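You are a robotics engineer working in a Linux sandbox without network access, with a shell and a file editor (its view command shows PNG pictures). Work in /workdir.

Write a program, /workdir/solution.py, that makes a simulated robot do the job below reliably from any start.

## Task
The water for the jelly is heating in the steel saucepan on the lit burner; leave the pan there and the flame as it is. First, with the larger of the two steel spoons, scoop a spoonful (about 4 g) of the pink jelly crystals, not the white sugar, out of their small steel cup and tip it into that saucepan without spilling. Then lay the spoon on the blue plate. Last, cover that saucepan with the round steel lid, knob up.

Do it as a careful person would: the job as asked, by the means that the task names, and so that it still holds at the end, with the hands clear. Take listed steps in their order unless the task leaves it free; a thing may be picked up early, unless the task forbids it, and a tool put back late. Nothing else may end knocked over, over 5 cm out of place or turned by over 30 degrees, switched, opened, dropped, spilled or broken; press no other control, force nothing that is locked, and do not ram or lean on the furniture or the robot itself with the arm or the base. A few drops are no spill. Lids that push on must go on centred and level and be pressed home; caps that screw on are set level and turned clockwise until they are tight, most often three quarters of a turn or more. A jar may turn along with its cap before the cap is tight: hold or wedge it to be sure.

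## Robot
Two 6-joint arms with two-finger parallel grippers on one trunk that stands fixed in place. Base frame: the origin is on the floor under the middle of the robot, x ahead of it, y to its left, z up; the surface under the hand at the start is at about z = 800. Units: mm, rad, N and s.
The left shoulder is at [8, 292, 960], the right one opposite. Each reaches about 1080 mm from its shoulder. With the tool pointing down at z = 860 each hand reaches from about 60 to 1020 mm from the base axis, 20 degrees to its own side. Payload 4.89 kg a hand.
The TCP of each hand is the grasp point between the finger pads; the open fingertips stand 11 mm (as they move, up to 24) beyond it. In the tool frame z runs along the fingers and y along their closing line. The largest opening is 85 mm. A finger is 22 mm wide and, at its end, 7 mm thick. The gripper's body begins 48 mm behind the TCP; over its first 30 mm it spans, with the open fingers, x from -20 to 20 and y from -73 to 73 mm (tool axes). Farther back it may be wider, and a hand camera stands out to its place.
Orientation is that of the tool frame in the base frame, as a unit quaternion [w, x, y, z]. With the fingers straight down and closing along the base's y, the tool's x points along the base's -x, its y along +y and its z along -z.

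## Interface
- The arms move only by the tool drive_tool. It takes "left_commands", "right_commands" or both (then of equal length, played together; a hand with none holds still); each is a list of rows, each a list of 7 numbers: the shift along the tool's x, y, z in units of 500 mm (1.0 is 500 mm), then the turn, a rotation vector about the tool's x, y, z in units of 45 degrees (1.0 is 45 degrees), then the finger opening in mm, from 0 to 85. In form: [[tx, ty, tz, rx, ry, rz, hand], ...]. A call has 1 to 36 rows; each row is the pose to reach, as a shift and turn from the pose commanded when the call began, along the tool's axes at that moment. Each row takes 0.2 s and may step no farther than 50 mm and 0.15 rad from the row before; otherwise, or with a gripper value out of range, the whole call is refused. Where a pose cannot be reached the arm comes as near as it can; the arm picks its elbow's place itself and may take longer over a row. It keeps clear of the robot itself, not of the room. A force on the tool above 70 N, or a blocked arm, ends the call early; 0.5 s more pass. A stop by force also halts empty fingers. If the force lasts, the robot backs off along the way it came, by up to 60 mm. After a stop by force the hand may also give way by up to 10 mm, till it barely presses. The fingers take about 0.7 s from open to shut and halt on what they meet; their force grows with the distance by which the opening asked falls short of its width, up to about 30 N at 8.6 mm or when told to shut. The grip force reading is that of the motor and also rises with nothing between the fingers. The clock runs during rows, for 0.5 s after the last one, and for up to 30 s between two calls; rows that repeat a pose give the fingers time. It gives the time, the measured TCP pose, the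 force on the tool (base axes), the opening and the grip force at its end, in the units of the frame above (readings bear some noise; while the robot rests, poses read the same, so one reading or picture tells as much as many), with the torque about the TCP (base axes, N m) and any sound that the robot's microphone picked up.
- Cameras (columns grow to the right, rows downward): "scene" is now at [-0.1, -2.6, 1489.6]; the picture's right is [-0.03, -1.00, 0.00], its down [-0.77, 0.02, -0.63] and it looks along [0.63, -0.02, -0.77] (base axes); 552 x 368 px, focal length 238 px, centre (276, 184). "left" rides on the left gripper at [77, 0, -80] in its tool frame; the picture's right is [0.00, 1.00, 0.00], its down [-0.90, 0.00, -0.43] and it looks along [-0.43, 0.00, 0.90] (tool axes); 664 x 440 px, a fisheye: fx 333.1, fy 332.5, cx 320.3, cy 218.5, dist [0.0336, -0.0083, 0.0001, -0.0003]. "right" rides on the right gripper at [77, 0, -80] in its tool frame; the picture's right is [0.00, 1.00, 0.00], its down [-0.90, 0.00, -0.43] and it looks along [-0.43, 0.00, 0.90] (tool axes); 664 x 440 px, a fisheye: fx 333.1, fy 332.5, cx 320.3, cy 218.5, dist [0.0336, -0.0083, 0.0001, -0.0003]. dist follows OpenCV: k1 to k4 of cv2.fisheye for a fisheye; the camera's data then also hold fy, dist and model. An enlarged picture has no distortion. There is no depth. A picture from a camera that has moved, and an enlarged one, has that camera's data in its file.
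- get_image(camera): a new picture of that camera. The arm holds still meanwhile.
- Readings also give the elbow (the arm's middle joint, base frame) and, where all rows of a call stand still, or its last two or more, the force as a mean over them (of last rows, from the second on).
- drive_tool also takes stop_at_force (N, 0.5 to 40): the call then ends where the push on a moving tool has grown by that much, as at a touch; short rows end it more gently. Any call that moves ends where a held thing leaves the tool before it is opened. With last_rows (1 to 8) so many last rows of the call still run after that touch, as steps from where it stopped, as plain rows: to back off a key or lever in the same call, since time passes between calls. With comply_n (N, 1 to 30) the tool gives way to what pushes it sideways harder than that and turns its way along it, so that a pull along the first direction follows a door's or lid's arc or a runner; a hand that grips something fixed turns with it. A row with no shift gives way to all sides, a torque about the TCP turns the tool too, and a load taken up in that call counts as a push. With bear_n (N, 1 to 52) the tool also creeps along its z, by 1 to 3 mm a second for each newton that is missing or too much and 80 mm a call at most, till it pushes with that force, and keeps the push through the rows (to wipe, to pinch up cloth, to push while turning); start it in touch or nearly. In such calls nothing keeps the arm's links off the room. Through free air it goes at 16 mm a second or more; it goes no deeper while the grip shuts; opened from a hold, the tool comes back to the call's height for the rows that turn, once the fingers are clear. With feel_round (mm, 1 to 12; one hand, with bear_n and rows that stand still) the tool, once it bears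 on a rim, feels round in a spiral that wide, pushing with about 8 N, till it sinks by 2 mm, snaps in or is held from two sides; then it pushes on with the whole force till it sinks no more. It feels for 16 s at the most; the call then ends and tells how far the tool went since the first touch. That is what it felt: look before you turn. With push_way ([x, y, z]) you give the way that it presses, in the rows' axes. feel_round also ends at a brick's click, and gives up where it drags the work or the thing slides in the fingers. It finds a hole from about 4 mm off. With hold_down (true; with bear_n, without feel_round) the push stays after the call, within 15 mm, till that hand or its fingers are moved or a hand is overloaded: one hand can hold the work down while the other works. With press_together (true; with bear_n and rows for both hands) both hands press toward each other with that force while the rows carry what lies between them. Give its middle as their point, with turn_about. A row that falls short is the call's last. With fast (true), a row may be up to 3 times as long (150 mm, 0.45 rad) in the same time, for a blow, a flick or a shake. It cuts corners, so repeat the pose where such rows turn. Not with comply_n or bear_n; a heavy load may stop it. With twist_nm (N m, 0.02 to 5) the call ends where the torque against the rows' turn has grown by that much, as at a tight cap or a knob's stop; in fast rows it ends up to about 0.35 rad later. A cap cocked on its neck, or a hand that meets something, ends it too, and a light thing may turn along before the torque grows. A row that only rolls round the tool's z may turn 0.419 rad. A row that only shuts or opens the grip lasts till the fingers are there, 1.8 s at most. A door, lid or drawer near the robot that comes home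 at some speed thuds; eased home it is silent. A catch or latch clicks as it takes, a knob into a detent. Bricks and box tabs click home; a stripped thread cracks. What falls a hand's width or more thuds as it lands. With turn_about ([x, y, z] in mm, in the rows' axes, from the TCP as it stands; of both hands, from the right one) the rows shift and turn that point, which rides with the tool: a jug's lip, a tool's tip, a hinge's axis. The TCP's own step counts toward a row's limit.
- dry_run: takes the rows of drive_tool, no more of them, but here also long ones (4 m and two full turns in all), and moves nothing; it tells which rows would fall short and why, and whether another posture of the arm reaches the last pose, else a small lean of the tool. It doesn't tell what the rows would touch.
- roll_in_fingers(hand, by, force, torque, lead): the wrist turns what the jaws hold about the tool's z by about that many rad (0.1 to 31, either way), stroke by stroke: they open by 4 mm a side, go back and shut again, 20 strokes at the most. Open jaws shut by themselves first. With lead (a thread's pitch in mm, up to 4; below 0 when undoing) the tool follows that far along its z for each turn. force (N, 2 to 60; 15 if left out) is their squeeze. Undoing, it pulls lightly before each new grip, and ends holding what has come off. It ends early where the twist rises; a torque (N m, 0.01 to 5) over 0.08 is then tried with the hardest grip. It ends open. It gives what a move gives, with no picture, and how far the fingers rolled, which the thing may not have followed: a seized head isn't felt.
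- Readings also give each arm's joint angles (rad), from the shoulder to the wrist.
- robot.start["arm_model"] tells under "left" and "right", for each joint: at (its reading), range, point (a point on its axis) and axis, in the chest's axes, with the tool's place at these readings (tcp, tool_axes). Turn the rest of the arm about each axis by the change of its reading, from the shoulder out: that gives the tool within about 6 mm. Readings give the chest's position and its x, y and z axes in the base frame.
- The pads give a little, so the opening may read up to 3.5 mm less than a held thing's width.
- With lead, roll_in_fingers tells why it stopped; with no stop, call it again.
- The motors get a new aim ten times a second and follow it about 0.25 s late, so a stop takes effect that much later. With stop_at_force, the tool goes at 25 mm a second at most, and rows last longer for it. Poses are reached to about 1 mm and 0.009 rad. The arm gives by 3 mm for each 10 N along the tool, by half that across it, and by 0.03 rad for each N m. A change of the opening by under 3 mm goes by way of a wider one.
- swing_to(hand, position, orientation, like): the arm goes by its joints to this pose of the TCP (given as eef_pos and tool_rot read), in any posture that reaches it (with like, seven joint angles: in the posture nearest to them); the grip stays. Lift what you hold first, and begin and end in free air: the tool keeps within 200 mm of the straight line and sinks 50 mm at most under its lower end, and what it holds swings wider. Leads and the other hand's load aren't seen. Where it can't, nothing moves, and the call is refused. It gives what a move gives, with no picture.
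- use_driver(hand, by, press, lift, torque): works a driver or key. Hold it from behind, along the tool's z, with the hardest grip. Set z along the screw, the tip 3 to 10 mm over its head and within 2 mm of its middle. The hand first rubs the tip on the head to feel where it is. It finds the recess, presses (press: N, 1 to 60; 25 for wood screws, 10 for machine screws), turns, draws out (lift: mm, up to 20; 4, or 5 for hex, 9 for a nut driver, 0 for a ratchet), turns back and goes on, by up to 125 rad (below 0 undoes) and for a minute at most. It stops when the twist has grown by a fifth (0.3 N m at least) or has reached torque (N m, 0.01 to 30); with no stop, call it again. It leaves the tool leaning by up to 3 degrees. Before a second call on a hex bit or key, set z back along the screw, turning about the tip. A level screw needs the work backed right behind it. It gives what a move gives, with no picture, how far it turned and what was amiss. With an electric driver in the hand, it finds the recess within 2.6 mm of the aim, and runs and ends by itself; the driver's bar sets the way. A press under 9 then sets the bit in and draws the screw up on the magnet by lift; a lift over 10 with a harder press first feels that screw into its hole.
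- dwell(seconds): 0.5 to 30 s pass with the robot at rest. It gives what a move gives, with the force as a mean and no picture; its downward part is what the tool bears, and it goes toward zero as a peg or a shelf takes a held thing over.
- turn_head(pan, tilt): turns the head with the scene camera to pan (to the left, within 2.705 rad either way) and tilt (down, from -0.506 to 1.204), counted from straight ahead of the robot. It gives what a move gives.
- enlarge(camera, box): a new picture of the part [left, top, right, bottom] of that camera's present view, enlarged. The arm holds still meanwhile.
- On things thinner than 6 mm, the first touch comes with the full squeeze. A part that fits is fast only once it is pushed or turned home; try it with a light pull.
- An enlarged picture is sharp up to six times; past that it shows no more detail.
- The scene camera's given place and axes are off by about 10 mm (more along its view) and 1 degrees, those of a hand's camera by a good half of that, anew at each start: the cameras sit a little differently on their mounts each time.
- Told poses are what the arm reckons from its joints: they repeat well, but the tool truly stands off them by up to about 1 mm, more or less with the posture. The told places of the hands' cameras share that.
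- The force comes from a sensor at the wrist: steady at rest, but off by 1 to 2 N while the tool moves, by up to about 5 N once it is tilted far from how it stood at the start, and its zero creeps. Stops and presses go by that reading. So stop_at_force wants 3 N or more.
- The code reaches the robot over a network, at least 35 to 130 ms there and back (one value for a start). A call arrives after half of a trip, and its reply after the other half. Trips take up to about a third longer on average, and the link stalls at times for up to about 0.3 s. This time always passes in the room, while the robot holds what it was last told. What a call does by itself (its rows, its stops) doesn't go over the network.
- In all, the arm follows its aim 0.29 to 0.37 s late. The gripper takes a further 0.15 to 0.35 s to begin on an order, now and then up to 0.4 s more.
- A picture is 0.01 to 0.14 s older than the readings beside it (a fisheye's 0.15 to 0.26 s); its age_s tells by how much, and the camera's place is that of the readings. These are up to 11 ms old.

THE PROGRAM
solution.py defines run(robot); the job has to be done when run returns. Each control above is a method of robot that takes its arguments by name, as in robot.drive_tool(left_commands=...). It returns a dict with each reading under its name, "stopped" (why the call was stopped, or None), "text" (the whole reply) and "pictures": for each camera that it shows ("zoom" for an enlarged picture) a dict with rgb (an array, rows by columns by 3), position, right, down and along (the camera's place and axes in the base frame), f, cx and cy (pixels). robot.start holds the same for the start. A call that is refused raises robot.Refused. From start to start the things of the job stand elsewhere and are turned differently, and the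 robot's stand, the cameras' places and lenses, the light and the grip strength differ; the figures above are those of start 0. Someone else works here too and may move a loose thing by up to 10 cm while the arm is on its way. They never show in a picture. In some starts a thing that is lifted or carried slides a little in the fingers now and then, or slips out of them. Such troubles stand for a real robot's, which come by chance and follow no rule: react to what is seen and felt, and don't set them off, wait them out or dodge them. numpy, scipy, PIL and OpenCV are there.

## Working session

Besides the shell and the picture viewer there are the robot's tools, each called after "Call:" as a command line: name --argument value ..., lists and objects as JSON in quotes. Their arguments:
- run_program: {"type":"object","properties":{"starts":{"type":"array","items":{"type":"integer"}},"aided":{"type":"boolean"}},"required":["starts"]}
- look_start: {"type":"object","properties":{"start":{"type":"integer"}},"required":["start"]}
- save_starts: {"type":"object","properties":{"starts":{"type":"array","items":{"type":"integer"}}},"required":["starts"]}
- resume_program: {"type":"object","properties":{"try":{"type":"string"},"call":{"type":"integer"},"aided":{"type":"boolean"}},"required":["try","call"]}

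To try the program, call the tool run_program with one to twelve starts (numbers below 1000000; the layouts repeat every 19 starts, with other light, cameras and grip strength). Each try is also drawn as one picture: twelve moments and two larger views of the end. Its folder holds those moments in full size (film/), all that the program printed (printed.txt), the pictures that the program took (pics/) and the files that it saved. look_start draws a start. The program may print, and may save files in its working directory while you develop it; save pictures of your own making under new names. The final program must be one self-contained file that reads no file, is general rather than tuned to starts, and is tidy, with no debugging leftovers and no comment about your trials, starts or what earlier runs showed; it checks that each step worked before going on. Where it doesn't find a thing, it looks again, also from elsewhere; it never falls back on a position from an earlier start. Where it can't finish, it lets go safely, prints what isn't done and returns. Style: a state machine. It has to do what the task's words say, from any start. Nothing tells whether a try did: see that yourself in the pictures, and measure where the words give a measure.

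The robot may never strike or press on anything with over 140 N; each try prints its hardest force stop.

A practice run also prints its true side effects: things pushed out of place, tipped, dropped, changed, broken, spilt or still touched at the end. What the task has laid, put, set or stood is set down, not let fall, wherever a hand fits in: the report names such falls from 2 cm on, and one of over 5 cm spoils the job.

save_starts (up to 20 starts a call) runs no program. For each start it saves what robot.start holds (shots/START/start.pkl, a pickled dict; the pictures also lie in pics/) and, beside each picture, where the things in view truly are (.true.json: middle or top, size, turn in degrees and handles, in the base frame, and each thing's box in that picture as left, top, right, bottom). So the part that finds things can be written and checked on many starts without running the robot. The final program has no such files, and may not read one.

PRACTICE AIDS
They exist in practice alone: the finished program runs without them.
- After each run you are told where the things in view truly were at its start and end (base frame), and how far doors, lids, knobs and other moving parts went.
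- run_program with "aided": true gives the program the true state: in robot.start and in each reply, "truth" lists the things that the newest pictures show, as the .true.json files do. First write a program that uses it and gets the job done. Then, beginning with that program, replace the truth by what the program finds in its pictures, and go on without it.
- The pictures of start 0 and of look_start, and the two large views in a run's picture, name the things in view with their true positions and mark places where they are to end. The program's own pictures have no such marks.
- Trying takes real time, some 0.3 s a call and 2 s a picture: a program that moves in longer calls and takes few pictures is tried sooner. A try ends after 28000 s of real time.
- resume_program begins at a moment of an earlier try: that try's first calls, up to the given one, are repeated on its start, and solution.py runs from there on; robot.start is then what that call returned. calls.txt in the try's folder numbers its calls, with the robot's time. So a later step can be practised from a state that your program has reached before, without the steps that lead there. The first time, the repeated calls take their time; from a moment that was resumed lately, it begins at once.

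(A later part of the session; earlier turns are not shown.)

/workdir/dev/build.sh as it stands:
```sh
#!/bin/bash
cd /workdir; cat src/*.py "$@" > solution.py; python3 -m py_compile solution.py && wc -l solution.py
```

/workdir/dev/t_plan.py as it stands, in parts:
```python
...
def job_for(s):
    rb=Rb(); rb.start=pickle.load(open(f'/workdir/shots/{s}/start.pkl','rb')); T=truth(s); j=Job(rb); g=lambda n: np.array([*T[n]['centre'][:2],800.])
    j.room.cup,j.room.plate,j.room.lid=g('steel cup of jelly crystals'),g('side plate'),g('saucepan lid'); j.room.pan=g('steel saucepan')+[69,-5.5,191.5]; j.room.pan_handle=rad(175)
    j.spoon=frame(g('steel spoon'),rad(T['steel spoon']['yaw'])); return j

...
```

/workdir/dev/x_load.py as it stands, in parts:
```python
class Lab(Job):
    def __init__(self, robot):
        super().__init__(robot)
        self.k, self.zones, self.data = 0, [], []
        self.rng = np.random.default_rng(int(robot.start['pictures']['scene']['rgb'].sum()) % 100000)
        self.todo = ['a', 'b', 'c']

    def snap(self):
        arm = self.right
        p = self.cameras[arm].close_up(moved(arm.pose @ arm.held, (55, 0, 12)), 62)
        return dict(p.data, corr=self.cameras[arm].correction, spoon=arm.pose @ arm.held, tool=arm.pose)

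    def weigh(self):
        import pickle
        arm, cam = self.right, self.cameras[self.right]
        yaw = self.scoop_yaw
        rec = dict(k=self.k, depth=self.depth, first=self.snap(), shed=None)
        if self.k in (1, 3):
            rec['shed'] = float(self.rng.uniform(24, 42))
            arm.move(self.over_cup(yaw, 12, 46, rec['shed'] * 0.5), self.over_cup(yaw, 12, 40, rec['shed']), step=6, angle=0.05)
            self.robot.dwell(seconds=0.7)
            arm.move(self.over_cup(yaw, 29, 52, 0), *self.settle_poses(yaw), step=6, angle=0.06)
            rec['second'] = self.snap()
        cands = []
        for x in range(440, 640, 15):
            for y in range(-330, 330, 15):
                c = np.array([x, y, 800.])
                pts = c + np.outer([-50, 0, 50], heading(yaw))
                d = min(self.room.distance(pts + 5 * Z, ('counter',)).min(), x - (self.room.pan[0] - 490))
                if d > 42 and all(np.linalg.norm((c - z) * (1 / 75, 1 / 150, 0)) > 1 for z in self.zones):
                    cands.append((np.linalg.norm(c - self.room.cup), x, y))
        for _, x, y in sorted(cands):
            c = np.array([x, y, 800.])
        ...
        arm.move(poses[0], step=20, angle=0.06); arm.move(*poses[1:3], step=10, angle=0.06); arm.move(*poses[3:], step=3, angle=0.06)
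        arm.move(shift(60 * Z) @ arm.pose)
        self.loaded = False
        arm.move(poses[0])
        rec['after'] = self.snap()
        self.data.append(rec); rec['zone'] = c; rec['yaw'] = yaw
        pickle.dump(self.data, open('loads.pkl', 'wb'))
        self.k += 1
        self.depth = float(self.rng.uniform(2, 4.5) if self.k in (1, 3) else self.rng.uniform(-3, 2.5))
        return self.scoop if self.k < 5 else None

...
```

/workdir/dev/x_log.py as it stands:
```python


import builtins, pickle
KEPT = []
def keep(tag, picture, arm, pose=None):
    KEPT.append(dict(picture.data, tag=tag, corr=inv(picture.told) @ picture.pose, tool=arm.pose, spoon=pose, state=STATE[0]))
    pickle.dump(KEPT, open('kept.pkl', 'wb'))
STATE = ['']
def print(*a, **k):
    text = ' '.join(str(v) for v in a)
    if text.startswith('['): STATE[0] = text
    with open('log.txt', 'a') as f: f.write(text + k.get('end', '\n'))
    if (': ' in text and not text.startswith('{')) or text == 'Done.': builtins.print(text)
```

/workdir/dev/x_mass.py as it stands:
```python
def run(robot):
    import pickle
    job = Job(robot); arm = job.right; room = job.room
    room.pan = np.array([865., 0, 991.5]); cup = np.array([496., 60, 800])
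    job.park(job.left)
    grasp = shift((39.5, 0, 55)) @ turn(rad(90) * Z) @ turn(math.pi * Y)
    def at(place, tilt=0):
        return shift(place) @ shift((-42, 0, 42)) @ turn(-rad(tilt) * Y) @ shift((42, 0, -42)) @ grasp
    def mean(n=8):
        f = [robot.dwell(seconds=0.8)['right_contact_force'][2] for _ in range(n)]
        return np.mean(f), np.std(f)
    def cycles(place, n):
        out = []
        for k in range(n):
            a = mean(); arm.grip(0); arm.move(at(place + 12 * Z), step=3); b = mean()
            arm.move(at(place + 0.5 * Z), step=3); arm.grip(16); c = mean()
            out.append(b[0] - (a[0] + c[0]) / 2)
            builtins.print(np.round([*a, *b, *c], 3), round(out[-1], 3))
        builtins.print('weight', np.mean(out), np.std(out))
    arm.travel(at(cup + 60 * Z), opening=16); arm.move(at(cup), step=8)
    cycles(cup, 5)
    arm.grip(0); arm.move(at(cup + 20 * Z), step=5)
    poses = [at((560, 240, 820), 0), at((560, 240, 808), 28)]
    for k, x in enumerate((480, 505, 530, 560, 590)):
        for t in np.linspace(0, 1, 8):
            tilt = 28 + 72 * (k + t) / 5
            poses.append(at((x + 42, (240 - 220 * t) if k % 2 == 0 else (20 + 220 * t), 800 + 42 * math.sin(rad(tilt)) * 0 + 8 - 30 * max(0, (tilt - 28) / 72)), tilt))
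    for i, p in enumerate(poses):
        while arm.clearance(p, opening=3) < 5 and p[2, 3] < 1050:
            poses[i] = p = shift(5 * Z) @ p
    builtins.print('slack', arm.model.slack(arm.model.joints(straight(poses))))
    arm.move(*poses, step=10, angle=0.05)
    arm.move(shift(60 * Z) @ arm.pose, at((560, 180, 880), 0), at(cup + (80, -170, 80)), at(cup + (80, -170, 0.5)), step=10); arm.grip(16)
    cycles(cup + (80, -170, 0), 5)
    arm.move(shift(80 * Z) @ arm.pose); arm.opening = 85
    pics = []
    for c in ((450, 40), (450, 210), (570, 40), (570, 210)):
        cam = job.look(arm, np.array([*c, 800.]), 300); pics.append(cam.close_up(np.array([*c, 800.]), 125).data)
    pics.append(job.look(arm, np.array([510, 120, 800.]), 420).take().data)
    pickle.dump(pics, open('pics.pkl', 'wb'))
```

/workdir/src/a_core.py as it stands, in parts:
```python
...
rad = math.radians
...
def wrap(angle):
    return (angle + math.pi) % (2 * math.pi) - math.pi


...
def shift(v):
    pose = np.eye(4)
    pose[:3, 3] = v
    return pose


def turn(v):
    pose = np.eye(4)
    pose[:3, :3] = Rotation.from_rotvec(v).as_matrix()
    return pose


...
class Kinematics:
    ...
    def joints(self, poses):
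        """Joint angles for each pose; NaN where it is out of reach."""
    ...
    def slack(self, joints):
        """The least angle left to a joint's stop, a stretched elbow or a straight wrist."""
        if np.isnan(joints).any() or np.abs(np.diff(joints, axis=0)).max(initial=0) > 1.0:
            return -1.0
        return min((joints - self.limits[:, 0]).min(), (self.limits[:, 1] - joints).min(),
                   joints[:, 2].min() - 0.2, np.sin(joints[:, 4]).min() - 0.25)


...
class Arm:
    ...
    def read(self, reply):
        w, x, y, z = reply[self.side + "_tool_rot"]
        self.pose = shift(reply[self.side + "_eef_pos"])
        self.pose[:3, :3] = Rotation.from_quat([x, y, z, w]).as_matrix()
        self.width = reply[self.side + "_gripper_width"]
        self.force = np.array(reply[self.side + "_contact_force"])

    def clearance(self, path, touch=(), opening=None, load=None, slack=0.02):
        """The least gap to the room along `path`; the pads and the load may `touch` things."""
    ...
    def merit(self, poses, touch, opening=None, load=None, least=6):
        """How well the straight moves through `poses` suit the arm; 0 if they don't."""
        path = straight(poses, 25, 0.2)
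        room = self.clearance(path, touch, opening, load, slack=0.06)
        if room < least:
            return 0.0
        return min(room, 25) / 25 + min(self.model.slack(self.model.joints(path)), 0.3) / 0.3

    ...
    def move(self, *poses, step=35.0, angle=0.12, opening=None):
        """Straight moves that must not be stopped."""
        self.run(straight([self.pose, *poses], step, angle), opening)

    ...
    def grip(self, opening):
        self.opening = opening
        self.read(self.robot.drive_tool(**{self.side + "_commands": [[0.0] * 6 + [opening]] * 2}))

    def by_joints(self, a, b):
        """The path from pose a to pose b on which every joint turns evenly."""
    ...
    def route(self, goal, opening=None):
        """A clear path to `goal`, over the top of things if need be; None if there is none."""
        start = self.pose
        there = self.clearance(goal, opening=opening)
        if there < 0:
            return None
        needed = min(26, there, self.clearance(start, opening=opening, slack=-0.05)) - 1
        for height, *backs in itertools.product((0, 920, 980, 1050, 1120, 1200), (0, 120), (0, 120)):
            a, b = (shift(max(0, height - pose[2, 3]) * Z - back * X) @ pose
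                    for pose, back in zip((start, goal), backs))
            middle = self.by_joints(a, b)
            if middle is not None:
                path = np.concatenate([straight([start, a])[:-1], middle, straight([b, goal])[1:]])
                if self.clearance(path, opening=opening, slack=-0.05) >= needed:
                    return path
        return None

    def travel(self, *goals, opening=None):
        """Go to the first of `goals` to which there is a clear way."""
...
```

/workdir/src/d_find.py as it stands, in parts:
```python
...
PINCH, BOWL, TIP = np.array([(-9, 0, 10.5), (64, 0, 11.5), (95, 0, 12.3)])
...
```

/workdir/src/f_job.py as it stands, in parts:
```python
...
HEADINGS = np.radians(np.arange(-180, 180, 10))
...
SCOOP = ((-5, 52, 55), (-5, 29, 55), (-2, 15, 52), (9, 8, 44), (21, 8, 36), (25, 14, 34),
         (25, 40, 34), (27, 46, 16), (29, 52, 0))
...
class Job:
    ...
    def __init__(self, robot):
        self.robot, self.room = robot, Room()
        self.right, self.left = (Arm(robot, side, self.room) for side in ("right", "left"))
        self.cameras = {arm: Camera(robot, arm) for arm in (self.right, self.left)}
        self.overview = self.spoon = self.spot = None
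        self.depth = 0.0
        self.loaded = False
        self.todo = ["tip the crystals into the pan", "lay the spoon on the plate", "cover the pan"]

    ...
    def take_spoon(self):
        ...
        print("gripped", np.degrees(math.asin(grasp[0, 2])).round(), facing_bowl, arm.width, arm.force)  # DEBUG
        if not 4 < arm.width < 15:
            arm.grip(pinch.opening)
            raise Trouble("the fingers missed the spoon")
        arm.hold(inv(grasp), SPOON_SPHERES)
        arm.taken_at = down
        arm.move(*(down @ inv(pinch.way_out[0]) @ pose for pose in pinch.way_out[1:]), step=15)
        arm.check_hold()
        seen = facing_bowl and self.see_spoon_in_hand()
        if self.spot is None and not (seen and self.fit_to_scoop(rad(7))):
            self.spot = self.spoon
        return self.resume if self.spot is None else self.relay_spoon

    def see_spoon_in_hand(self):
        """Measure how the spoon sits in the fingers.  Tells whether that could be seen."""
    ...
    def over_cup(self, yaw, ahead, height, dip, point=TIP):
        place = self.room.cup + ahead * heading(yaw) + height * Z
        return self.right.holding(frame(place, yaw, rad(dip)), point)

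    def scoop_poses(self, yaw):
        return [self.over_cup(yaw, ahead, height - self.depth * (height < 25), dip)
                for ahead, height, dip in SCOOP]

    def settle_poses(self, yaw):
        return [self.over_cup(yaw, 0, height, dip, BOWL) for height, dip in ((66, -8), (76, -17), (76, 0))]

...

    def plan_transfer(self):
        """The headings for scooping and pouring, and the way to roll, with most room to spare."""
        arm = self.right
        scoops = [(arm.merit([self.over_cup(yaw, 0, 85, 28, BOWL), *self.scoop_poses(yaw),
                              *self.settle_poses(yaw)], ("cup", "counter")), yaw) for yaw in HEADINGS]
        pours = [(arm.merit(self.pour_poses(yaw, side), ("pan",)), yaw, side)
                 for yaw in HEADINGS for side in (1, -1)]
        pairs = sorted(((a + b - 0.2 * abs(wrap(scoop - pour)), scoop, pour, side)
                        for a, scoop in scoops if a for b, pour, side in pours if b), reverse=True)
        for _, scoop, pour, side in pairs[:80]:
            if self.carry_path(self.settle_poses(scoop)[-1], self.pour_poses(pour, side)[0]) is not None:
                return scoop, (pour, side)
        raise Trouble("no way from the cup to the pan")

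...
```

Call:
run_program --starts '[0]' --aided true

```text
start 0: the program crashed; ended at 223 s after 146 calls; force stops 0; side effects: none; picture: runs/014_start0/film.png
truly, at the start (base frame, mm): steel spoon middle [485.0, -45.0, 809.0], turned 3.0 degrees; steel cup of jelly crystals middle [496.0, 60.0, 821.0], turned 147.0 degrees; steel saucepan middle [797.0, 6.0, 970.0], turned 175.0 degrees; side plate middle [467.0, -272.0, 810.0], turned -16.0 degrees; saucepan lid middle [493.0, 371.0, 816.0], turned -9.0 degrees
truly, at the end (base frame, mm): steel spoon middle [485.0, -45.0, 809.0], turned 3.0 degrees; steel cup of jelly crystals middle [510.0, 82.0, 821.0], turned 152.0 degrees; steel saucepan middle [797.0, 6.0, 970.0], turned 175.0 degrees; side plate middle [467.0, -272.0, 810.0], turned -16.0 degrees; saucepan lid middle [493.0, 371.0, 816.0], turned -9.0 degrees; left burner knob middle [679.0, 3.0, 856.0], turned to 90.0 degrees (shut 0.0, open 140.0); round cake mould middle [745.0, 315.0, 829.0], turned -90.0 degrees; drip tray middle [858.0, 4.0, 884.0], turned -90.0 degrees; pan support middle [858.0, 4.0, 901.0], turned -90.0 degrees; steel cup of sugar middle [925.0, 255.0, 821.0], turned -90.0 degrees; spoilt banana slice middle [734.0, 490.0, 809.0], turned 96.0 degrees; gas stove middle [855.0, -188.0, 845.0], turned -90.0 degrees; banana slice middle [696.0, 518.0, 818.0], turned -41.0 degrees; mango cube middle [782.0, 491.0, 827.0], turned -113.0 degrees
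truly, parts that move: left burner knob turns from 0 (shut) to 140 (open) degrees: 90 at the start, 90 to 90 on the way, 90 at the end; right burner knob turns from 0 (shut) to 140 (open) degrees: 0 at the start, 0 to 0 on the way, 0 at the end; right crockery cupboard door turns from 0 (shut) to 108 (open) degrees: 0 at the start, 0 to 0 on the way, 0 at the end
[0.85  0.235 0.475 0.263 0.888 0.337] -0.394
[0.85  0.377 1.475 0.217 0.9   0.354] 0.6
[0.812 0.289 1.062 0.328 0.838 0.193] 0.238
[0.763 0.367 1.    0.229 1.1   0.287] 0.069
[1.475 0.192 1.35  0.18  0.75  0.218] 0.238
weight 0.15 0.32251453455619644
slack 0.28137306714152766
Traceback (most recent call last):
  File "solution.py", line 1379, in run
    arm.move(*poses, step=10, angle=0.05)
    ~~~~~~~~^^^^^^^^^^^^^^^^^^^^^^^^^^^^^
  File "solution.py", line 330, in move
    self.run(straight([self.pose, *poses], step, angle), opening)
    ~~~~~~~~^^^^^^^^^^^^^^^^^^^^^^^^^^^^^^^^^^^^^^^^^^^^^^^^^^^^^
  File "solution.py", line 333, in run
    stopped = self.follow(path, opening)
  File "solution.py", line 320, in follow
    raise Trouble(f"{self.side} arm: what it held has slipped out")
<run_path>.Trouble: right arm: what it held has slipped out
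```

```bash
cd /workdir && sed -i 's/def mean(n=8)/def mean(n=4)/; s/seconds=0.8/seconds=4/; s/a = mean(); arm.grip(0);/a = mean(); arm.grip(0); builtins.print(arm.width, end=" ");/' dev/x_mass.py && dev/build.sh dev/x_log.py dev/x_mass.py
```

```text
1387 solution.py
```

Call:
run_program --starts '[38]' --aided true

```text
start 38: the program crashed; ended at 322 s after 85 calls; force stops 0; side effects: crystals cup is still touched; picture: runs/015_start38/film.png
truly, at the start (base frame, mm): steel spoon middle [485.0, -45.0, 809.0], turned 3.0 degrees; steel cup of jelly crystals middle [496.0, 60.0, 821.0], turned 147.0 degrees; steel saucepan middle [797.0, 6.0, 970.0], turned 175.0 degrees; side plate middle [467.0, -272.0, 810.0], turned -16.0 degrees; saucepan lid middle [493.0, 371.0, 816.0], turned -9.0 degrees
truly, at the end (base frame, mm): steel spoon middle [485.0, -45.0, 809.0], turned 3.0 degrees; steel cup of jelly crystals middle [501.0, 59.0, 824.0], turned 146.0 degrees; steel saucepan middle [797.0, 6.0, 970.0], turned 175.0 degrees; side plate middle [467.0, -272.0, 810.0], turned -16.0 degrees; saucepan lid middle [493.0, 371.0, 816.0], turned -9.0 degrees; left burner knob middle [679.0, 3.0, 856.0], turned to 90.0 degrees (shut 0.0, open 140.0); drip tray middle [858.0, 4.0, 884.0], turned -90.0 degrees; pan support middle [858.0, 4.0, 901.0], turned -90.0 degrees; round cake mould middle [745.0, 315.0, 829.0], turned -90.0 degrees; gas stove middle [855.0, -188.0, 845.0], turned -90.0 degrees; right burner knob middle [679.0, -352.0, 856.0], turned to 0.0 degrees (shut 0.0, open 140.0); steel cup of sugar middle [925.0, 255.0, 821.0], turned -90.0 degrees
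truly, parts that move: left burner knob turns from 0 (shut) to 140 (open) degrees: 90 at the start, 90 to 90 on the way, 90 at the end; right burner knob turns from 0 (shut) to 140 (open) degrees: 0 at the start, 0 to 0 on the way, 0 at the end; right crockery cupboard door turns from 0 (shut) to 108 (open) degrees: 0 at the start, 0 to 0 on the way, 0 at the end
6.0 [ 0.325  0.192 -0.475  0.109 -0.1    0.187] -0.588
5.3 [-0.2    0.1    1.075  0.148 -0.45   0.166] 1.4
5.3 [-0.325  0.043  0.825  0.109 -0.45   0.229] 1.212
5.3 [-0.5    0.122  0.625  0.109 -0.35   0.05 ] 1.05
5.3 [-0.275  0.164  0.6    0.1   -0.45   0.269] 0.962
weight 0.8074999999999999 0.7132934178863563
Traceback (most recent call last):
  File "solution.py", line 1369, in run
    arm.grip(0); arm.move(at(cup + 20 * Z), step=5)
                 ~~~~~~~~^^^^^^^^^^^^^^^^^^^^^^^^^^
  File "solution.py", line 330, in move
    self.run(straight([self.pose, *poses], step, angle), opening)
    ~~~~~~~~^^^^^^^^^^^^^^^^^^^^^^^^^^^^^^^^^^^^^^^^^^^^^^^^^^^^^
  File "solution.py", line 335, in run
    raise Trouble(f"{self.side} arm: {stopped}")
<run_path>.Trouble: right arm: the arm fell short
```

```bash
cd /workdir && tail -5 runs/015_start38/calls.txt; cat > solution.py <<'EOF'
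def run(robot):
    print(robot.start["text"])
EOF
```

```text
81 309.4 s dwell
82 313.9 s dwell
83 318.5 s dwell
84 320.0 s drive_tool
85 321.8 s drive_tool
```

Call:
resume_program --try "012_start39" --call 98

```text
start 39: the program ran to its end; ended at 220 s after 0 calls; force stops 0; side effects: pan lid is still touched; picture: runs/016_start39/film.png
truly, at the start (base frame, mm): steel spoon middle [601.0, -66.0, 809.0], turned 26.0 degrees; steel cup of jelly crystals middle [649.0, 79.0, 821.0], turned 169.0 degrees; steel saucepan middle [847.0, 6.0, 970.0], turned 175.0 degrees; side plate middle [575.0, -282.0, 810.0], turned 145.0 degrees; saucepan lid middle [528.0, 299.0, 816.0], turned -44.0 degrees
truly, at the end (base frame, mm): steel spoon middle [574.0, -282.0, 822.0], turned 79.0 degrees; steel cup of jelly crystals middle [649.0, 79.0, 821.0], turned 169.0 degrees; steel saucepan middle [847.0, 6.0, 970.0], turned 175.0 degrees; side plate middle [575.0, -282.0, 810.0], turned 145.0 degrees; saucepan lid middle [417.0, 299.0, 861.0], turned -44.0 degrees; round cake mould middle [795.0, 315.0, 829.0], turned -90.0 degrees; banana slice middle [746.0, 518.0, 818.0], turned -41.0 degrees; banana slice middle [746.0, 519.0, 809.0], turned -35.0 degrees; spoilt banana slice middle [784.0, 490.0, 809.0], turned 96.0 degrees; banana slice middle [742.0, 563.0, 818.0], turned -84.0 degrees; banana slice middle [743.0, 561.0, 809.0], turned -76.0 degrees; left burner knob middle [729.0, 3.0, 856.0], turned to 90.0 degrees (shut 0.0, open 140.0); banana slice middle [777.0, 543.0, 816.0], turned -34.0 degrees; mango cube middle [804.0, 513.0, 825.0], turned -153.0 degrees; mango cube middle [804.0, 511.0, 812.0], turned -151.0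 degrees
truly, parts that move: left burner knob turns from 0 (shut) to 140 (open) degrees: 90 at the start, 90 to 90 on the way, 90 at the end; right burner knob turns from 0 (shut) to 140 (open) degrees: 0 at the start, 0 to 0 on the way, 0 at the end; right crockery cupboard door turns from 0 (shut) to 108 (open) degrees: 0 at the start, 0 to 0 on the way, 0 at the end
time: 219.7
left_eef_pos: [412.2, 304.0, 884.6]
left_tool_rot: [0.143, 0.853, -0.397, 0.307]
left_contact_force: [-1.0, 0.5, -1.1]
left_torque: [-0.08, -0.13, 0.03]
left_gripper_width: 31.4
left_finger_force: 25.7
left_joint angles: [-0.567, -0.319, 0.0, 2.775, 2.566, 0.887, 1.742]
left_elbow: [-48.8, 341.9, 1364.1]
left hand out of reach, approached as far as the arm can: row 4 (row 4: the arm would meet the robot's body; short by 9.0 mm and 0.0 rad)
right_eef_pos: [379.7, -499.8, 1248.8]
right_tool_rot: [-0.001, 0.001, 1.0, 0.002]
right_contact_force: [0.1, 0.0, -0.1]
right_torque: [0.0, 0.03, -0.01]
right_gripper_width: 30.0
right_finger_force: 0.1
right_joint angles: [-0.665, -0.398, 0.0, 1.606, 1.204, 1.569, -0.663]
right_elbow: [-65.1, -312.8, 1351.9]
left joints allow a turn about the tool's z of: [4.712, -1.222]
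chest position: [-0.1, -0.2, 959.9]
chest axes: [[1.0, 0.0001, 0.0], [-0.0001, 1.0, 0.0], [0.0, 0.0, 1.0]]
head pan, tilt: [-0.084, 0.791]
```

```bash
cd /workdir && cat > solution.py <<'EOF'
def run(robot):
    print("\n".join(l for l in robot.start["text"].split("\n") if not l.startswith(("left", "chest", "head", "truth")))[:900])
EOF
```

```text
(no output)
```

Call:
resume_program --try "015_start38" --call 85

```text
start 38: the program ran to its end; ended at 322 s after 0 calls; force stops 0; side effects: crystals cup is still touched; picture: runs/017_start38/film.png
truly, at the start (base frame, mm): steel spoon middle [485.0, -45.0, 809.0], turned 3.0 degrees; steel cup of jelly crystals middle [496.0, 60.0, 821.0], turned 147.0 degrees; steel saucepan middle [797.0, 6.0, 970.0], turned 175.0 degrees; side plate middle [467.0, -272.0, 810.0], turned -16.0 degrees; saucepan lid middle [493.0, 371.0, 816.0], turned -9.0 degrees
truly, at the end (base frame, mm): steel spoon middle [485.0, -45.0, 809.0], turned 3.0 degrees; steel cup of jelly crystals middle [501.0, 59.0, 824.0], turned 146.0 degrees; steel saucepan middle [797.0, 6.0, 970.0], turned 175.0 degrees; side plate middle [467.0, -272.0, 810.0], turned -16.0 degrees; saucepan lid middle [493.0, 371.0, 816.0], turned -9.0 degrees; left burner knob middle [679.0, 3.0, 856.0], turned to 90.0 degrees (shut 0.0, open 140.0); drip tray middle [858.0, 4.0, 884.0], turned -90.0 degrees; pan support middle [858.0, 4.0, 901.0], turned -90.0 degrees; round cake mould middle [745.0, 315.0, 829.0], turned -90.0 degrees; gas stove middle [855.0, -188.0, 845.0], turned -90.0 degrees; right burner knob middle [679.0, -352.0, 856.0], turned to 0.0 degrees (shut 0.0, open 140.0); steel cup of sugar middle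 [925.0, 255.0, 821.0], turned -90.0 degrees
truly, parts that move: left burner knob turns from 0 (shut) to 140 (open) degrees: 90 at the start, 90 to 90 on the way, 90 at the end; right burner knob turns from 0 (shut) to 140 (open) degrees: 0 at the start, 0 to 0 on the way, 0 at the end; right crockery cupboard door turns from 0 (shut) to 108 (open) degrees: 0 at the start, 0 to 0 on the way, 0 at the end
time: 321.8
right_eef_pos: [535.8, 59.6, 868.6]
right_tool_rot: [-0.002, 0.708, -0.706, 0.002]
right_contact_force: [-0.4, -0.2, -1.4]
right_mean force: [-0.71, -0.28, -0.99]
right_torque: [0.02, -0.02, -0.01]
right_gripper_width: 4.4
right_finger_force: 29.9
right_joint angles: [0.592, 0.567, 0.0, 1.562, 2.136, 1.574, -0.984]
right_elbow: [246.1, -287.1, 1318.0]
right joints allow a turn about the tool's z of: [4.014, -2.094]
```

```bash
cd /workdir && python3 - <<'EOF'
s=open('dev/x_mass.py').read()
s=s.replace("grasp = shift((39.5, 0, 55)) @ turn(rad(90) * Z) @ turn(math.pi * Y)","grasp = shift((0, 0, 34)) @ turn(math.pi * Z) @ turn(math.pi * Y)")
a=s.index("    def mean("); b=s.index("    arm.travel(at(cup")
s=s[:a]+'''    def mean():
        return np.mean([robot.dwell(seconds=5)['right_contact_force'][2] for _ in range(2)])
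    def cycles(place, n):
        out = []; a = mean()
        for k in range(n):
            arm.grip(0); w = arm.width; arm.move(at(place + 12 * Z), step=6); b = mean()
            arm.move(at(place + 0.5 * Z), step=6); arm.grip(85); c = mean()
            out.append(b - (a + c) / 2); a = c
            if k == 0: builtins.print('width', w); assert w > 60
        builtins.print('weight', np.round(out, 2), np.mean(out), np.std(out) / np.sqrt(n))
'''+s[b:]
s=s.replace("opening=16)","opening=85)").replace("arm.grip(16)","arm.grip(85)").replace("opening=3)","opening=82)").replace(", 5)\n    arm.grip(0)",", 16)\n    arm.grip(0)").replace("-170, 0), 5)","-170, 0), 16)")
open('dev/x_mass.py','w').write(s)
s=open('src/a_core.py').read()
s=s.replace('''a stretched elbow or a straight wrist."""''','''a stretched or folded elbow or a straight wrist."""''')
s=s.replace("joints[:, 2].min() - 0.2, np.sin","joints[:, 2].min() - 0.2, 2.65 - joints[:, 2].max(),\n                   np.sin")
s=s.replace("for height, *backs in itertools.product((0, 920, 980, 1050, 1120, 1200), (0, 120), (0, 120)):","for *backs, height in itertools.product((0, 120), (0, 120), (0, 920, 980, 1050, 1120, 1200)):")
open('src/a_core.py','w').write(s)
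EOF
dev/build.sh dev/x_log.py dev/x_mass.py; cd dev; python3 - <<'EOF'
from t_plan import *
j=job_for(0); a=j.right; j.room.cup=None
for sp in (0,math.pi):
  grasp = shift((0, 0, 34)) @ turn(sp * Z) @ turn(math.pi * Y)
  def at(place, tilt=0): return shift(place) @ shift((-42, 0, 42)) @ turn(-rad(tilt) * Y) @ shift((42, 0, -42)) @ grasp
  for p,t in (((496,60,800),0),((560,240,808),28),((572,20,820),70),((602,20,850),86),((632,240,900),100),((576,-110,800),0)):
    print(p,t,round(a.clearance(at(p,t),opening=82)),a.model.joints(at(p,t)))
EOF
```

```text
1387 solution.py
(496, 60, 800) 0 22 [[0.63 0.56 1.68 2.24 1.57 0.63]]
(560, 240, 808) 28 45 [[0.87 0.85 1.25 2.43 1.94 0.8 ]]
(572, 20, 820) 70 30 [[0.77 0.8  1.96 3.86 2.28 0.32]]
(602, 20, 850) 86 -11 [[0.76 0.93 1.82 4.23 2.33 0.07]]
(632, 240, 900) 100 -15 [[ 0.97  1.32  0.83  4.03  2.52 -0.25]]
(576, -110, 800) 0 22 [[0.32 0.48 1.83 2.3  1.57 0.32]]
(496, 60, 800) 0 22 [[ 0.63  0.56  1.68  2.24  1.57 -2.52]]
(560, 240, 808) 28 45 [[ 0.87  0.85  1.25  2.43  1.94 -2.34]]
(572, 20, 820) 70 30 [[ 0.77  0.8   1.96  3.86  2.28 -2.82]]Traceback (most recent call last):
  File "<stdin>", line 7, in <module>
OverflowError: cannot convert float infinity to integer
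```

```bash
cd /workdir && sed -i 's/shift((0, 0, 34)) @ turn(math.pi \* Z) @ turn/shift((0, 0, 34)) @ turn/; s/tilt = 28 + 72 \*/tilt = 28 + 68 */; s/(570, 210))/(570, 210), (576, -110))/' dev/x_mass.py && dev/build.sh dev/x_log.py dev/x_mass.py
```

```text
1387 solution.py
```

Call:
run_program --starts '[38]' --aided true

```text
start 38: the program ran to its end; ended at 1051 s after 287 calls; force stops 0; side effects: spilled 67 ml or g; crystals cup was pushed out of place; something was spilt; picture: runs/018_start38/film.png
truly, at the start (base frame, mm): steel spoon middle [485.0, -45.0, 809.0], turned 3.0 degrees; steel cup of jelly crystals middle [496.0, 60.0, 821.0], turned 147.0 degrees; steel saucepan middle [797.0, 6.0, 970.0], turned 175.0 degrees; side plate middle [467.0, -272.0, 810.0], turned -16.0 degrees; saucepan lid middle [493.0, 371.0, 816.0], turned -9.0 degrees
truly, at the end (base frame, mm): steel spoon middle [481.0, -101.0, 809.0], turned 22.0 degrees; steel cup of jelly crystals middle [567.0, -106.0, 827.0], turned 169.0 degrees; steel saucepan middle [797.0, 6.0, 970.0], turned 175.0 degrees; side plate middle [467.0, -272.0, 810.0], turned -16.0 degrees; saucepan lid middle [493.0, 371.0, 816.0], turned -9.0 degrees; left burner knob middle [679.0, 3.0, 856.0], turned to 90.0 degrees (shut 0.0, open 140.0); pan support middle [858.0, 4.0, 901.0], turned -90.0 degrees; burner head middle [858.0, 4.0, 884.0], turned -90.0 degrees; drip tray middle [858.0, 4.0, 884.0], turned -90.0 degrees; round cake mould middle [745.0, 315.0, 829.0], turned -90.0 degrees
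truly, parts that move: left burner knob turns from 0 (shut) to 140 (open) degrees: 90 at the start, 90 to 90 on the way, 90 at the end; right crockery cupboard door turns from 0 (shut) to 108 (open) degrees: 0 at the start, 0 to 0 on the way, 0 at the end; right burner knob turns from 0 (shut) to 140 (open) degrees: 0 at the start, 0 to 0 on the way, 0 at the end
width 80.4
weight [-2.05 -1.35 -1.38 -1.83 -1.58 -1.25 -1.2  -1.25 -1.68 -2.05 -1.72 -1.68
 -1.42 -1.48 -1.72 -1.4 ] -1.5640625 0.06502586437033632
slack 0.31028537199343353
width 80.1
weight [-1.08 -0.9  -0.5  -1.05 -0.45 -1.35 -0.88 -0.85 -0.55 -0.92 -0.8  -1.02
 -0.97 -1.03 -0.82 -1.12] -0.89375 0.05751613224783113
```

```bash
cd /workdir && python3 - <<'EOF'
s=open('src/f_job.py').read()
s=s.replace('''        return [self.over_cup(yaw, ahead, height - self.depth * (height < 25), dip)
                for ahead, height, dip in SCOOP]''','''        return [self.over_cup(yaw, ahead, height - self.depth * (height < 25),
                              max(dip, self.exit) if dip > 20 else dip)
                for ahead, height, dip in SCOOP]''')
s=s.replace("        self.depth = 0.0\n","        self.depth, self.exit = 0.0, 34\n")
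open('src/f_job.py','w').write(s)
s=open('dev/x_load.py').read()
s=s.replace("        self.todo = ['a', 'b', 'c']\n","        self.todo = ['a', 'b', 'c']\n        self.exit = float(self.rng.choice([34, 37, 40, 43]))\n")
s=s.replace("rec = dict(k=self.k, depth=self.depth,","self.see_spoon_in_hand()\n        rec = dict(k=self.k, exit=self.exit, depth=self.depth,")
s=s.replace("if self.k in (1, 3):\n            rec['shed'] = float(self.rng.uniform(24, 42))","if False:\n            rec['shed'] = float(self.rng.uniform(24, 42))")
s=s.replace("        self.depth = float(self.rng.uniform(2, 4.5) if self.k in (1, 3) else self.rng.uniform(-3, 2.5))\n","        self.depth = float(self.rng.uniform(1, 3.5)); self.exit = float(self.rng.uniform(32, 44))\n")
s=s.replace("    def snap(self):",'''    def plan_transfer(self):
        arm = self.right
        if self.k == 0:
            yaw, way = super().plan_transfer(); self.used = [yaw]; return yaw, way
        ok = [yaw for yaw in HEADINGS if abs(yaw) < 2.2 and arm.merit([self.over_cup(yaw, 0, 85, 28, BOWL), *self.scoop_poses(yaw), *self.settle_poses(yaw)], ("cup", "counter")) > 1.2]
        yaw = max(ok, key=lambda y: min(abs(wrap(y - u)) for u in self.used[-2:])); self.used.append(yaw)
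        return yaw, None

    def snap(self):''')
s=s.replace("        cands = []\n","        yaw = self.used[0]\n        arm.run(arm.by_joints(arm.pose, self.over_cup(yaw, 0, 76, 0, BOWL))[::1]) if False else arm.move(*[self.over_cup(self.scoop_yaw + t * wrap(yaw - self.scoop_yaw), 0, 76, 0, BOWL) for t in np.linspace(0, 1, 8)], step=20, angle=0.07)\n        cands = []\n")
open('dev/x_load.py','w').write(s)
EOF
dev/build.sh dev/x_load.py dev/x_log.py
```

```text
1427 solution.py
```

Call:
run_program --starts '[57,59,62,67,73,75]' --aided true

```text
start 57: the program crashed; ended at 180 s after 76 calls; force stops 0; side effects: spilled 10 ml or g; spoon is still touched; something was spilt; picture: runs/019_start57/film.png
truly, at the start (base frame, mm): steel spoon middle [485.0, -45.0, 809.0], turned 3.0 degrees; steel cup of jelly crystals middle [496.0, 60.0, 821.0], turned 147.0 degrees; steel saucepan middle [797.0, 6.0, 970.0], turned 175.0 degrees; side plate middle [467.0, -272.0, 810.0], turned -16.0 degrees; saucepan lid middle [493.0, 371.0, 816.0], turned -9.0 degrees; left burner knob middle [679.0, 3.0, 856.0], turned to 90.0 degrees (shut 0.0, open 140.0)
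truly, at the end (base frame, mm): steel spoon middle [378.0, -500.0, 1225.0], turned -180.0 degrees; steel cup of jelly crystals middle [496.0, 60.0, 821.0], turned 147.0 degrees; steel saucepan middle [797.0, 6.0, 970.0], turned 175.0 degrees; side plate middle [467.0, -272.0, 810.0], turned -16.0 degrees; saucepan lid middle [493.0, 371.0, 816.0], turned -9.0 degrees
truly, parts that move: left burner knob turns from 0 (shut) to 140 (open) degrees: 90 at the start, 90 to 90 on the way, 90 at the end; right burner knob turns from 0 (shut) to 140 (open) degrees: 0 at the start, 0 to 0 on the way, 0 at the end; right crockery cupboard door turns from 0 (shut) to 108 (open) degrees: 0 at the start, 0 to 0 on the way, 0 at the end
weigh: right arm: the arm fell short
Traceback (most recent call last):
  File "solution.py", line 1412, in run
    Lab(robot).work()
    ~~~~~~~~~~~~~~~^^
  File "solution.py", line 1402, in work
    super().work()
    ~~~~~~~~~~~~^^
  File "solution.py", line 850, in work
    state = state()
  File "solution.py", line 1196, in pour
    path = self.carry_path(arm.pose, self.pour_poses(*self.pour_way)[0])
                                     ~~~~~~~~~~~~~~~^^^^^^^^^^^^^^^^
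TypeError: <run_path>.Job.pour_poses() argument after * must be an iterable, not NoneType

start 59: the program crashed; ended at 401 s after 179 calls; force stops 0; side effects: spilled 10 ml or g; spoon is still touched; something was spilt; picture: runs/019_start59/film.png
truly, at the start (base frame, mm): steel spoon middle [440.0, -112.0, 809.0], turned -11.0 degrees; steel cup of jelly crystals middle [515.0, 89.0, 821.0], turned 121.0 degrees; steel saucepan middle [797.0, 6.0, 970.0], turned 175.0 degrees; side plate middle [535.0, -320.0, 810.0], turned 73.0 degrees; saucepan lid middle [504.0, 361.0, 816.0], turned -59.0 degrees; right burner knob middle [679.0, -352.0, 856.0], turned to 0.0 degrees (shut 0.0, open 140.0); left burner knob middle [679.0, 3.0, 856.0], turned to 90.0 degrees (shut 0.0, open 140.0)
truly, at the end (base frame, mm): steel spoon middle [388.0, -500.0, 1228.0], turned 180.0 degrees; steel cup of jelly crystals middle [515.0, 89.0, 821.0], turned 121.0 degrees; steel saucepan middle [797.0, 6.0, 970.0], turned 175.0 degrees; side plate middle [535.0, -320.0, 810.0], turned 73.0 degrees; saucepan lid middle [504.0, 361.0, 816.0], turned -59.0 degrees
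truly, parts that move: right burner knob turns from 0 (shut) to 140 (open) degrees: 0 at the start, 0 to 0 on the way, 0 at the end; left burner knob turns from 0 (shut) to 140 (open) degrees: 90 at the start, 90 to 90 on the way, 90 at the end; right crockery cupboard door turns from 0 (shut) to 108 (open) degrees: 0 at the start, 0 to 0 on the way, 0 at the end
take_spoon: the spoon is not where it was
scoop: right arm: what it held has slipped out
take_spoon: right arm: the fingers are empty
recover: right arm: what it held has slipped out
weigh: right arm: the arm fell short
Traceback (most recent call last):
  File "solution.py", line 1412, in run
    Lab(robot).work()
    ~~~~~~~~~~~~~~~^^
  File "solution.py", line 1402, in work
    super().work()
    ~~~~~~~~~~~~^^
  File "solution.py", line 850, in work
    state = state()
  File "solution.py", line 1196, in pour
    path = self.carry_path(arm.pose, self.pour_poses(*self.pour_way)[0])
                                     ~~~~~~~~~~~~~~~^^^^^^^^^^^^^^^^
TypeError: <run_path>.Job.pour_poses() argument after * must be an iterable, not NoneType

start 62: the program crashed; ended at 181 s after 77 calls; force stops 0; side effects: spilled 8 ml or g; spoon is still touched; something was spilt; picture: runs/019_start62/film.png
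truly, at the start (base frame, mm): steel spoon middle [521.0, -64.0, 809.0], turned 14.0 degrees; steel cup of jelly crystals middle [577.0, 79.0, 821.0], turned 167.0 degrees; steel saucepan middle [797.0, 6.0, 970.0], turned 175.0 degrees; side plate middle [539.0, -314.0, 810.0], turned 18.0 degrees; saucepan lid middle [519.0, 325.0, 816.0], turned -11.0 degrees; right burner knob middle [679.0, -352.0, 856.0], turned to 0.0 degrees (shut 0.0, open 140.0); left burner knob middle [679.0, 3.0, 856.0], turned to 90.0 degrees (shut 0.0, open 140.0)
truly, at the end (base frame, mm): steel spoon middle [376.0, -500.0, 1225.0], turned -180.0 degrees; steel cup of jelly crystals middle [577.0, 79.0, 821.0], turned 167.0 degrees; steel saucepan middle [797.0, 6.0, 970.0], turned 175.0 degrees; side plate middle [539.0, -314.0, 810.0], turned 18.0 degrees; saucepan lid middle [519.0, 325.0, 816.0], turned -11.0 degrees
truly, parts that move: right burner knob turns from 0 (shut) to 140 (open) degrees: 0 at the start, 0 to 0 on the way, 0 at the end; left burner knob turns from 0 (shut) to 140 (open) degrees: 90 at the start, 90 to 90 on the way, 90 at the end; right crockery cupboard door turns from 0 (shut) to 108 (open) degrees: 0 at the start, 0 to 0 on the way, 0 at the end
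weigh: right arm: the arm fell short
Traceback (most recent call last):
  File "solution.py", line 1412, in run
    Lab(robot).work()
    ~~~~~~~~~~~~~~~^^
  File "solution.py", line 1402, in work
    super().work()
    ~~~~~~~~~~~~^^
  File "solution.py", line 850, in work
    state = state()
  File "solution.py", line 1196, in pour
    path = self.carry_path(arm.pose, self.pour_poses(*self.pour_way)[0])
                                     ~~~~~~~~~~~~~~~^^^^^^^^^^^^^^^^
TypeError: <run_path>.Job.pour_poses() argument after * must be an iterable, not NoneType

start 67: the program crashed; ended at 228 s after 96 calls; force stops 0; side effects: spilled 10 ml or g; spoon is still touched; something was spilt; picture: runs/019_start67/film.png
truly, at the start (base frame, mm): steel spoon middle [518.0, -132.0, 809.0], turned -16.0 degrees; steel cup of jelly crystals middle [438.0, 93.0, 821.0], turned 96.0 degrees; steel saucepan middle [747.0, -44.0, 970.0], turned 175.0 degrees; side plate middle [446.0, -329.0, 810.0], turned -122.0 degrees; saucepan lid middle [474.0, 298.0, 816.0], turned 39.0 degrees; right burner knob middle [629.0, -402.0, 856.0], turned to 0.0 degrees (shut 0.0, open 140.0); left burner knob middle [629.0, -47.0, 856.0], turned to 90.0 degrees (shut 0.0, open 140.0); gas stove middle [805.0, -238.0, 845.0], turned -90.0 degrees; round cake mould middle [695.0, 265.0, 829.0], turned -90.0 degrees; pan support middle [806.0, -401.0, 901.0], turned -90.0 degrees
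truly, at the end (base frame, mm): steel spoon middle [382.0, -501.0, 1226.0], turned 180.0 degrees; steel cup of jelly crystals middle [438.0, 93.0, 821.0], turned 97.0 degrees; steel saucepan middle [747.0, -44.0, 970.0], turned 175.0 degrees; side plate middle [446.0, -329.0, 810.0], turned -122.0 degrees; saucepan lid middle [474.0, 298.0, 816.0], turned 39.0 degrees
truly, parts that move: right burner knob turns from 0 (shut) to 140 (open) degrees: 0 at the start, 0 to 0 on the way, 0 at the end; left burner knob turns from 0 (shut) to 140 (open) degrees: 90 at the start, 90 to 90 on the way, 90 at the end; right crockery cupboard door turns from 0 (shut) to 108 (open) degrees: 0 at the start, 0 to 0 on the way, 0 at the end
scoop: right arm: what it held has slipped out
weigh: right arm: the arm fell short
Traceback (most recent call last):
  File "solution.py", line 1412, in run
    Lab(robot).work()
    ~~~~~~~~~~~~~~~^^
  File "solution.py", line 1402, in work
    super().work()
    ~~~~~~~~~~~~^^
  File "solution.py", line 850, in work
    state = state()
  File "solution.py", line 1196, in pour
    path = self.carry_path(arm.pose, self.pour_poses(*self.pour_way)[0])
                                     ~~~~~~~~~~~~~~~^^^^^^^^^^^^^^^^
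TypeError: <run_path>.Job.pour_poses() argument after * must be an iterable, not NoneType

start 73: the program ran to its end; ended at 467 s after 202 calls; force stops 0; side effects: spilled 17 ml or g; spoon is still touched; something was spilt; picture: runs/019_start73/film.png
truly, at the start (base frame, mm): steel spoon middle [472.0, 10.0, 809.0], turned 7.0 degrees; steel cup of jelly crystals middle [442.0, 241.0, 821.0], turned 41.0 degrees; steel saucepan middle [747.0, 56.0, 970.0], turned 175.0 degrees; side plate middle [480.0, -266.0, 810.0], turned 102.0 degrees; saucepan lid middle [420.0, 443.0, 816.0], turned -25.0 degrees
truly, at the end (base frame, mm): steel spoon middle [390.0, -499.0, 1224.0], turned -180.0 degrees; steel cup of jelly crystals middle [443.0, 239.0, 821.0], turned 36.0 degrees; steel saucepan middle [747.0, 56.0, 970.0], turned 175.0 degrees; side plate middle [480.0, -266.0, 810.0], turned 102.0 degrees; saucepan lid middle [420.0, 443.0, 816.0], turned -25.0 degrees; left burner knob middle [629.0, 53.0, 856.0], turned to 90.0 degrees (shut 0.0, open 140.0); pan support middle [808.0, 54.0, 901.0], turned -90.0 degrees; burner head middle [808.0, 54.0, 884.0], turned -90.0 degrees; drip tray middle [808.0, 54.0, 884.0], turned -90.0 degrees; gas stove middle [805.0, -138.0, 845.0], turned -90.0 degrees; right burner knob middle [629.0, -302.0, 856.0], turned to 0.0 degrees (shut 0.0, open 140.0); pan support middle [807.0, -301.0, 901.0], turned -90.0 degrees; burner head middle [807.0, -301.0, 884.0], turned -90.0 degrees; drip tray middle [807.0, -301.0, 884.0], turned -90.0 degrees; round cake mould middle [695.0, 365.0, 829.0], turned -90.0 degrees
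truly, parts that move: left burner knob turns from 0 (shut) to 140 (open) degrees: 90 at the start, 90 to 90 on the way, 90 at the end; right burner knob turns from 0 (shut) to 140 (open) degrees: 0 at the start, 0 to 0 on the way, 0 at the end; right crockery cupboard door turns from 0 (shut) to 108 (open) degrees: 0 at the start, 0 to 0 on the way, 0 at the end
scoop: right arm: what it held has slipped out
weigh: right arm: what it held has slipped out
Not done: a; b; c

start 75: the program ran to its end; ended at 289 s after 131 calls; force stops 0; side effects: spilled 13 ml or g; something was spilt; picture: runs/019_start75/film.png
truly, at the start (base frame, mm): steel spoon middle [513.0, -18.0, 809.0], turned -7.0 degrees; steel cup of jelly crystals middle [406.0, 198.0, 821.0], turned 11.0 degrees; steel saucepan middle [797.0, 6.0, 970.0], turned 175.0 degrees; side plate middle [482.0, -248.0, 810.0], turned -152.0 degrees; saucepan lid middle [498.0, 394.0, 816.0], turned 145.0 degrees
truly, at the end (base frame, mm): steel spoon middle [512.0, -109.0, 809.0], turned -24.0 degrees; steel cup of jelly crystals middle [406.0, 198.0, 821.0], turned 11.0 degrees; steel saucepan middle [797.0, 6.0, 970.0], turned 175.0 degrees; side plate middle [482.0, -248.0, 810.0], turned -152.0 degrees; saucepan lid middle [498.0, 394.0, 816.0], turned 145.0 degrees; left burner knob middle [679.0, 3.0, 856.0], turned to 90.0 degrees (shut 0.0, open 140.0); pan support middle [858.0, 4.0, 901.0], turned -90.0 degrees; burner head middle [858.0, 4.0, 884.0], turned -90.0 degrees; drip tray middle [858.0, 4.0, 884.0], turned -90.0 degrees; round cake mould middle [745.0, 315.0, 829.0], turned -90.0 degrees
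truly, parts that move: left burner knob turns from 0 (shut) to 140 (open) degrees: 90 at the start, 90 to 90 on the way, 90 at the end; right burner knob turns from 0 (shut) to 140 (open) degrees: 0 at the start, 0 to 0 on the way, 0 at the end; right crockery cupboard door turns from 0 (shut) to 108 (open) degrees: 0 at the start, 0 to 0 on the way, 0 at the end
take_spoon: the spoon is not where it was
scoop: right arm: the arm fell short
survey: right arm: the arm fell short
survey: right arm: the arm fell short
survey: right arm: the arm fell short
survey: right arm: the arm fell short
survey: right arm: the arm fell short
survey: right arm: the arm fell short
Not done: a; b; c
```

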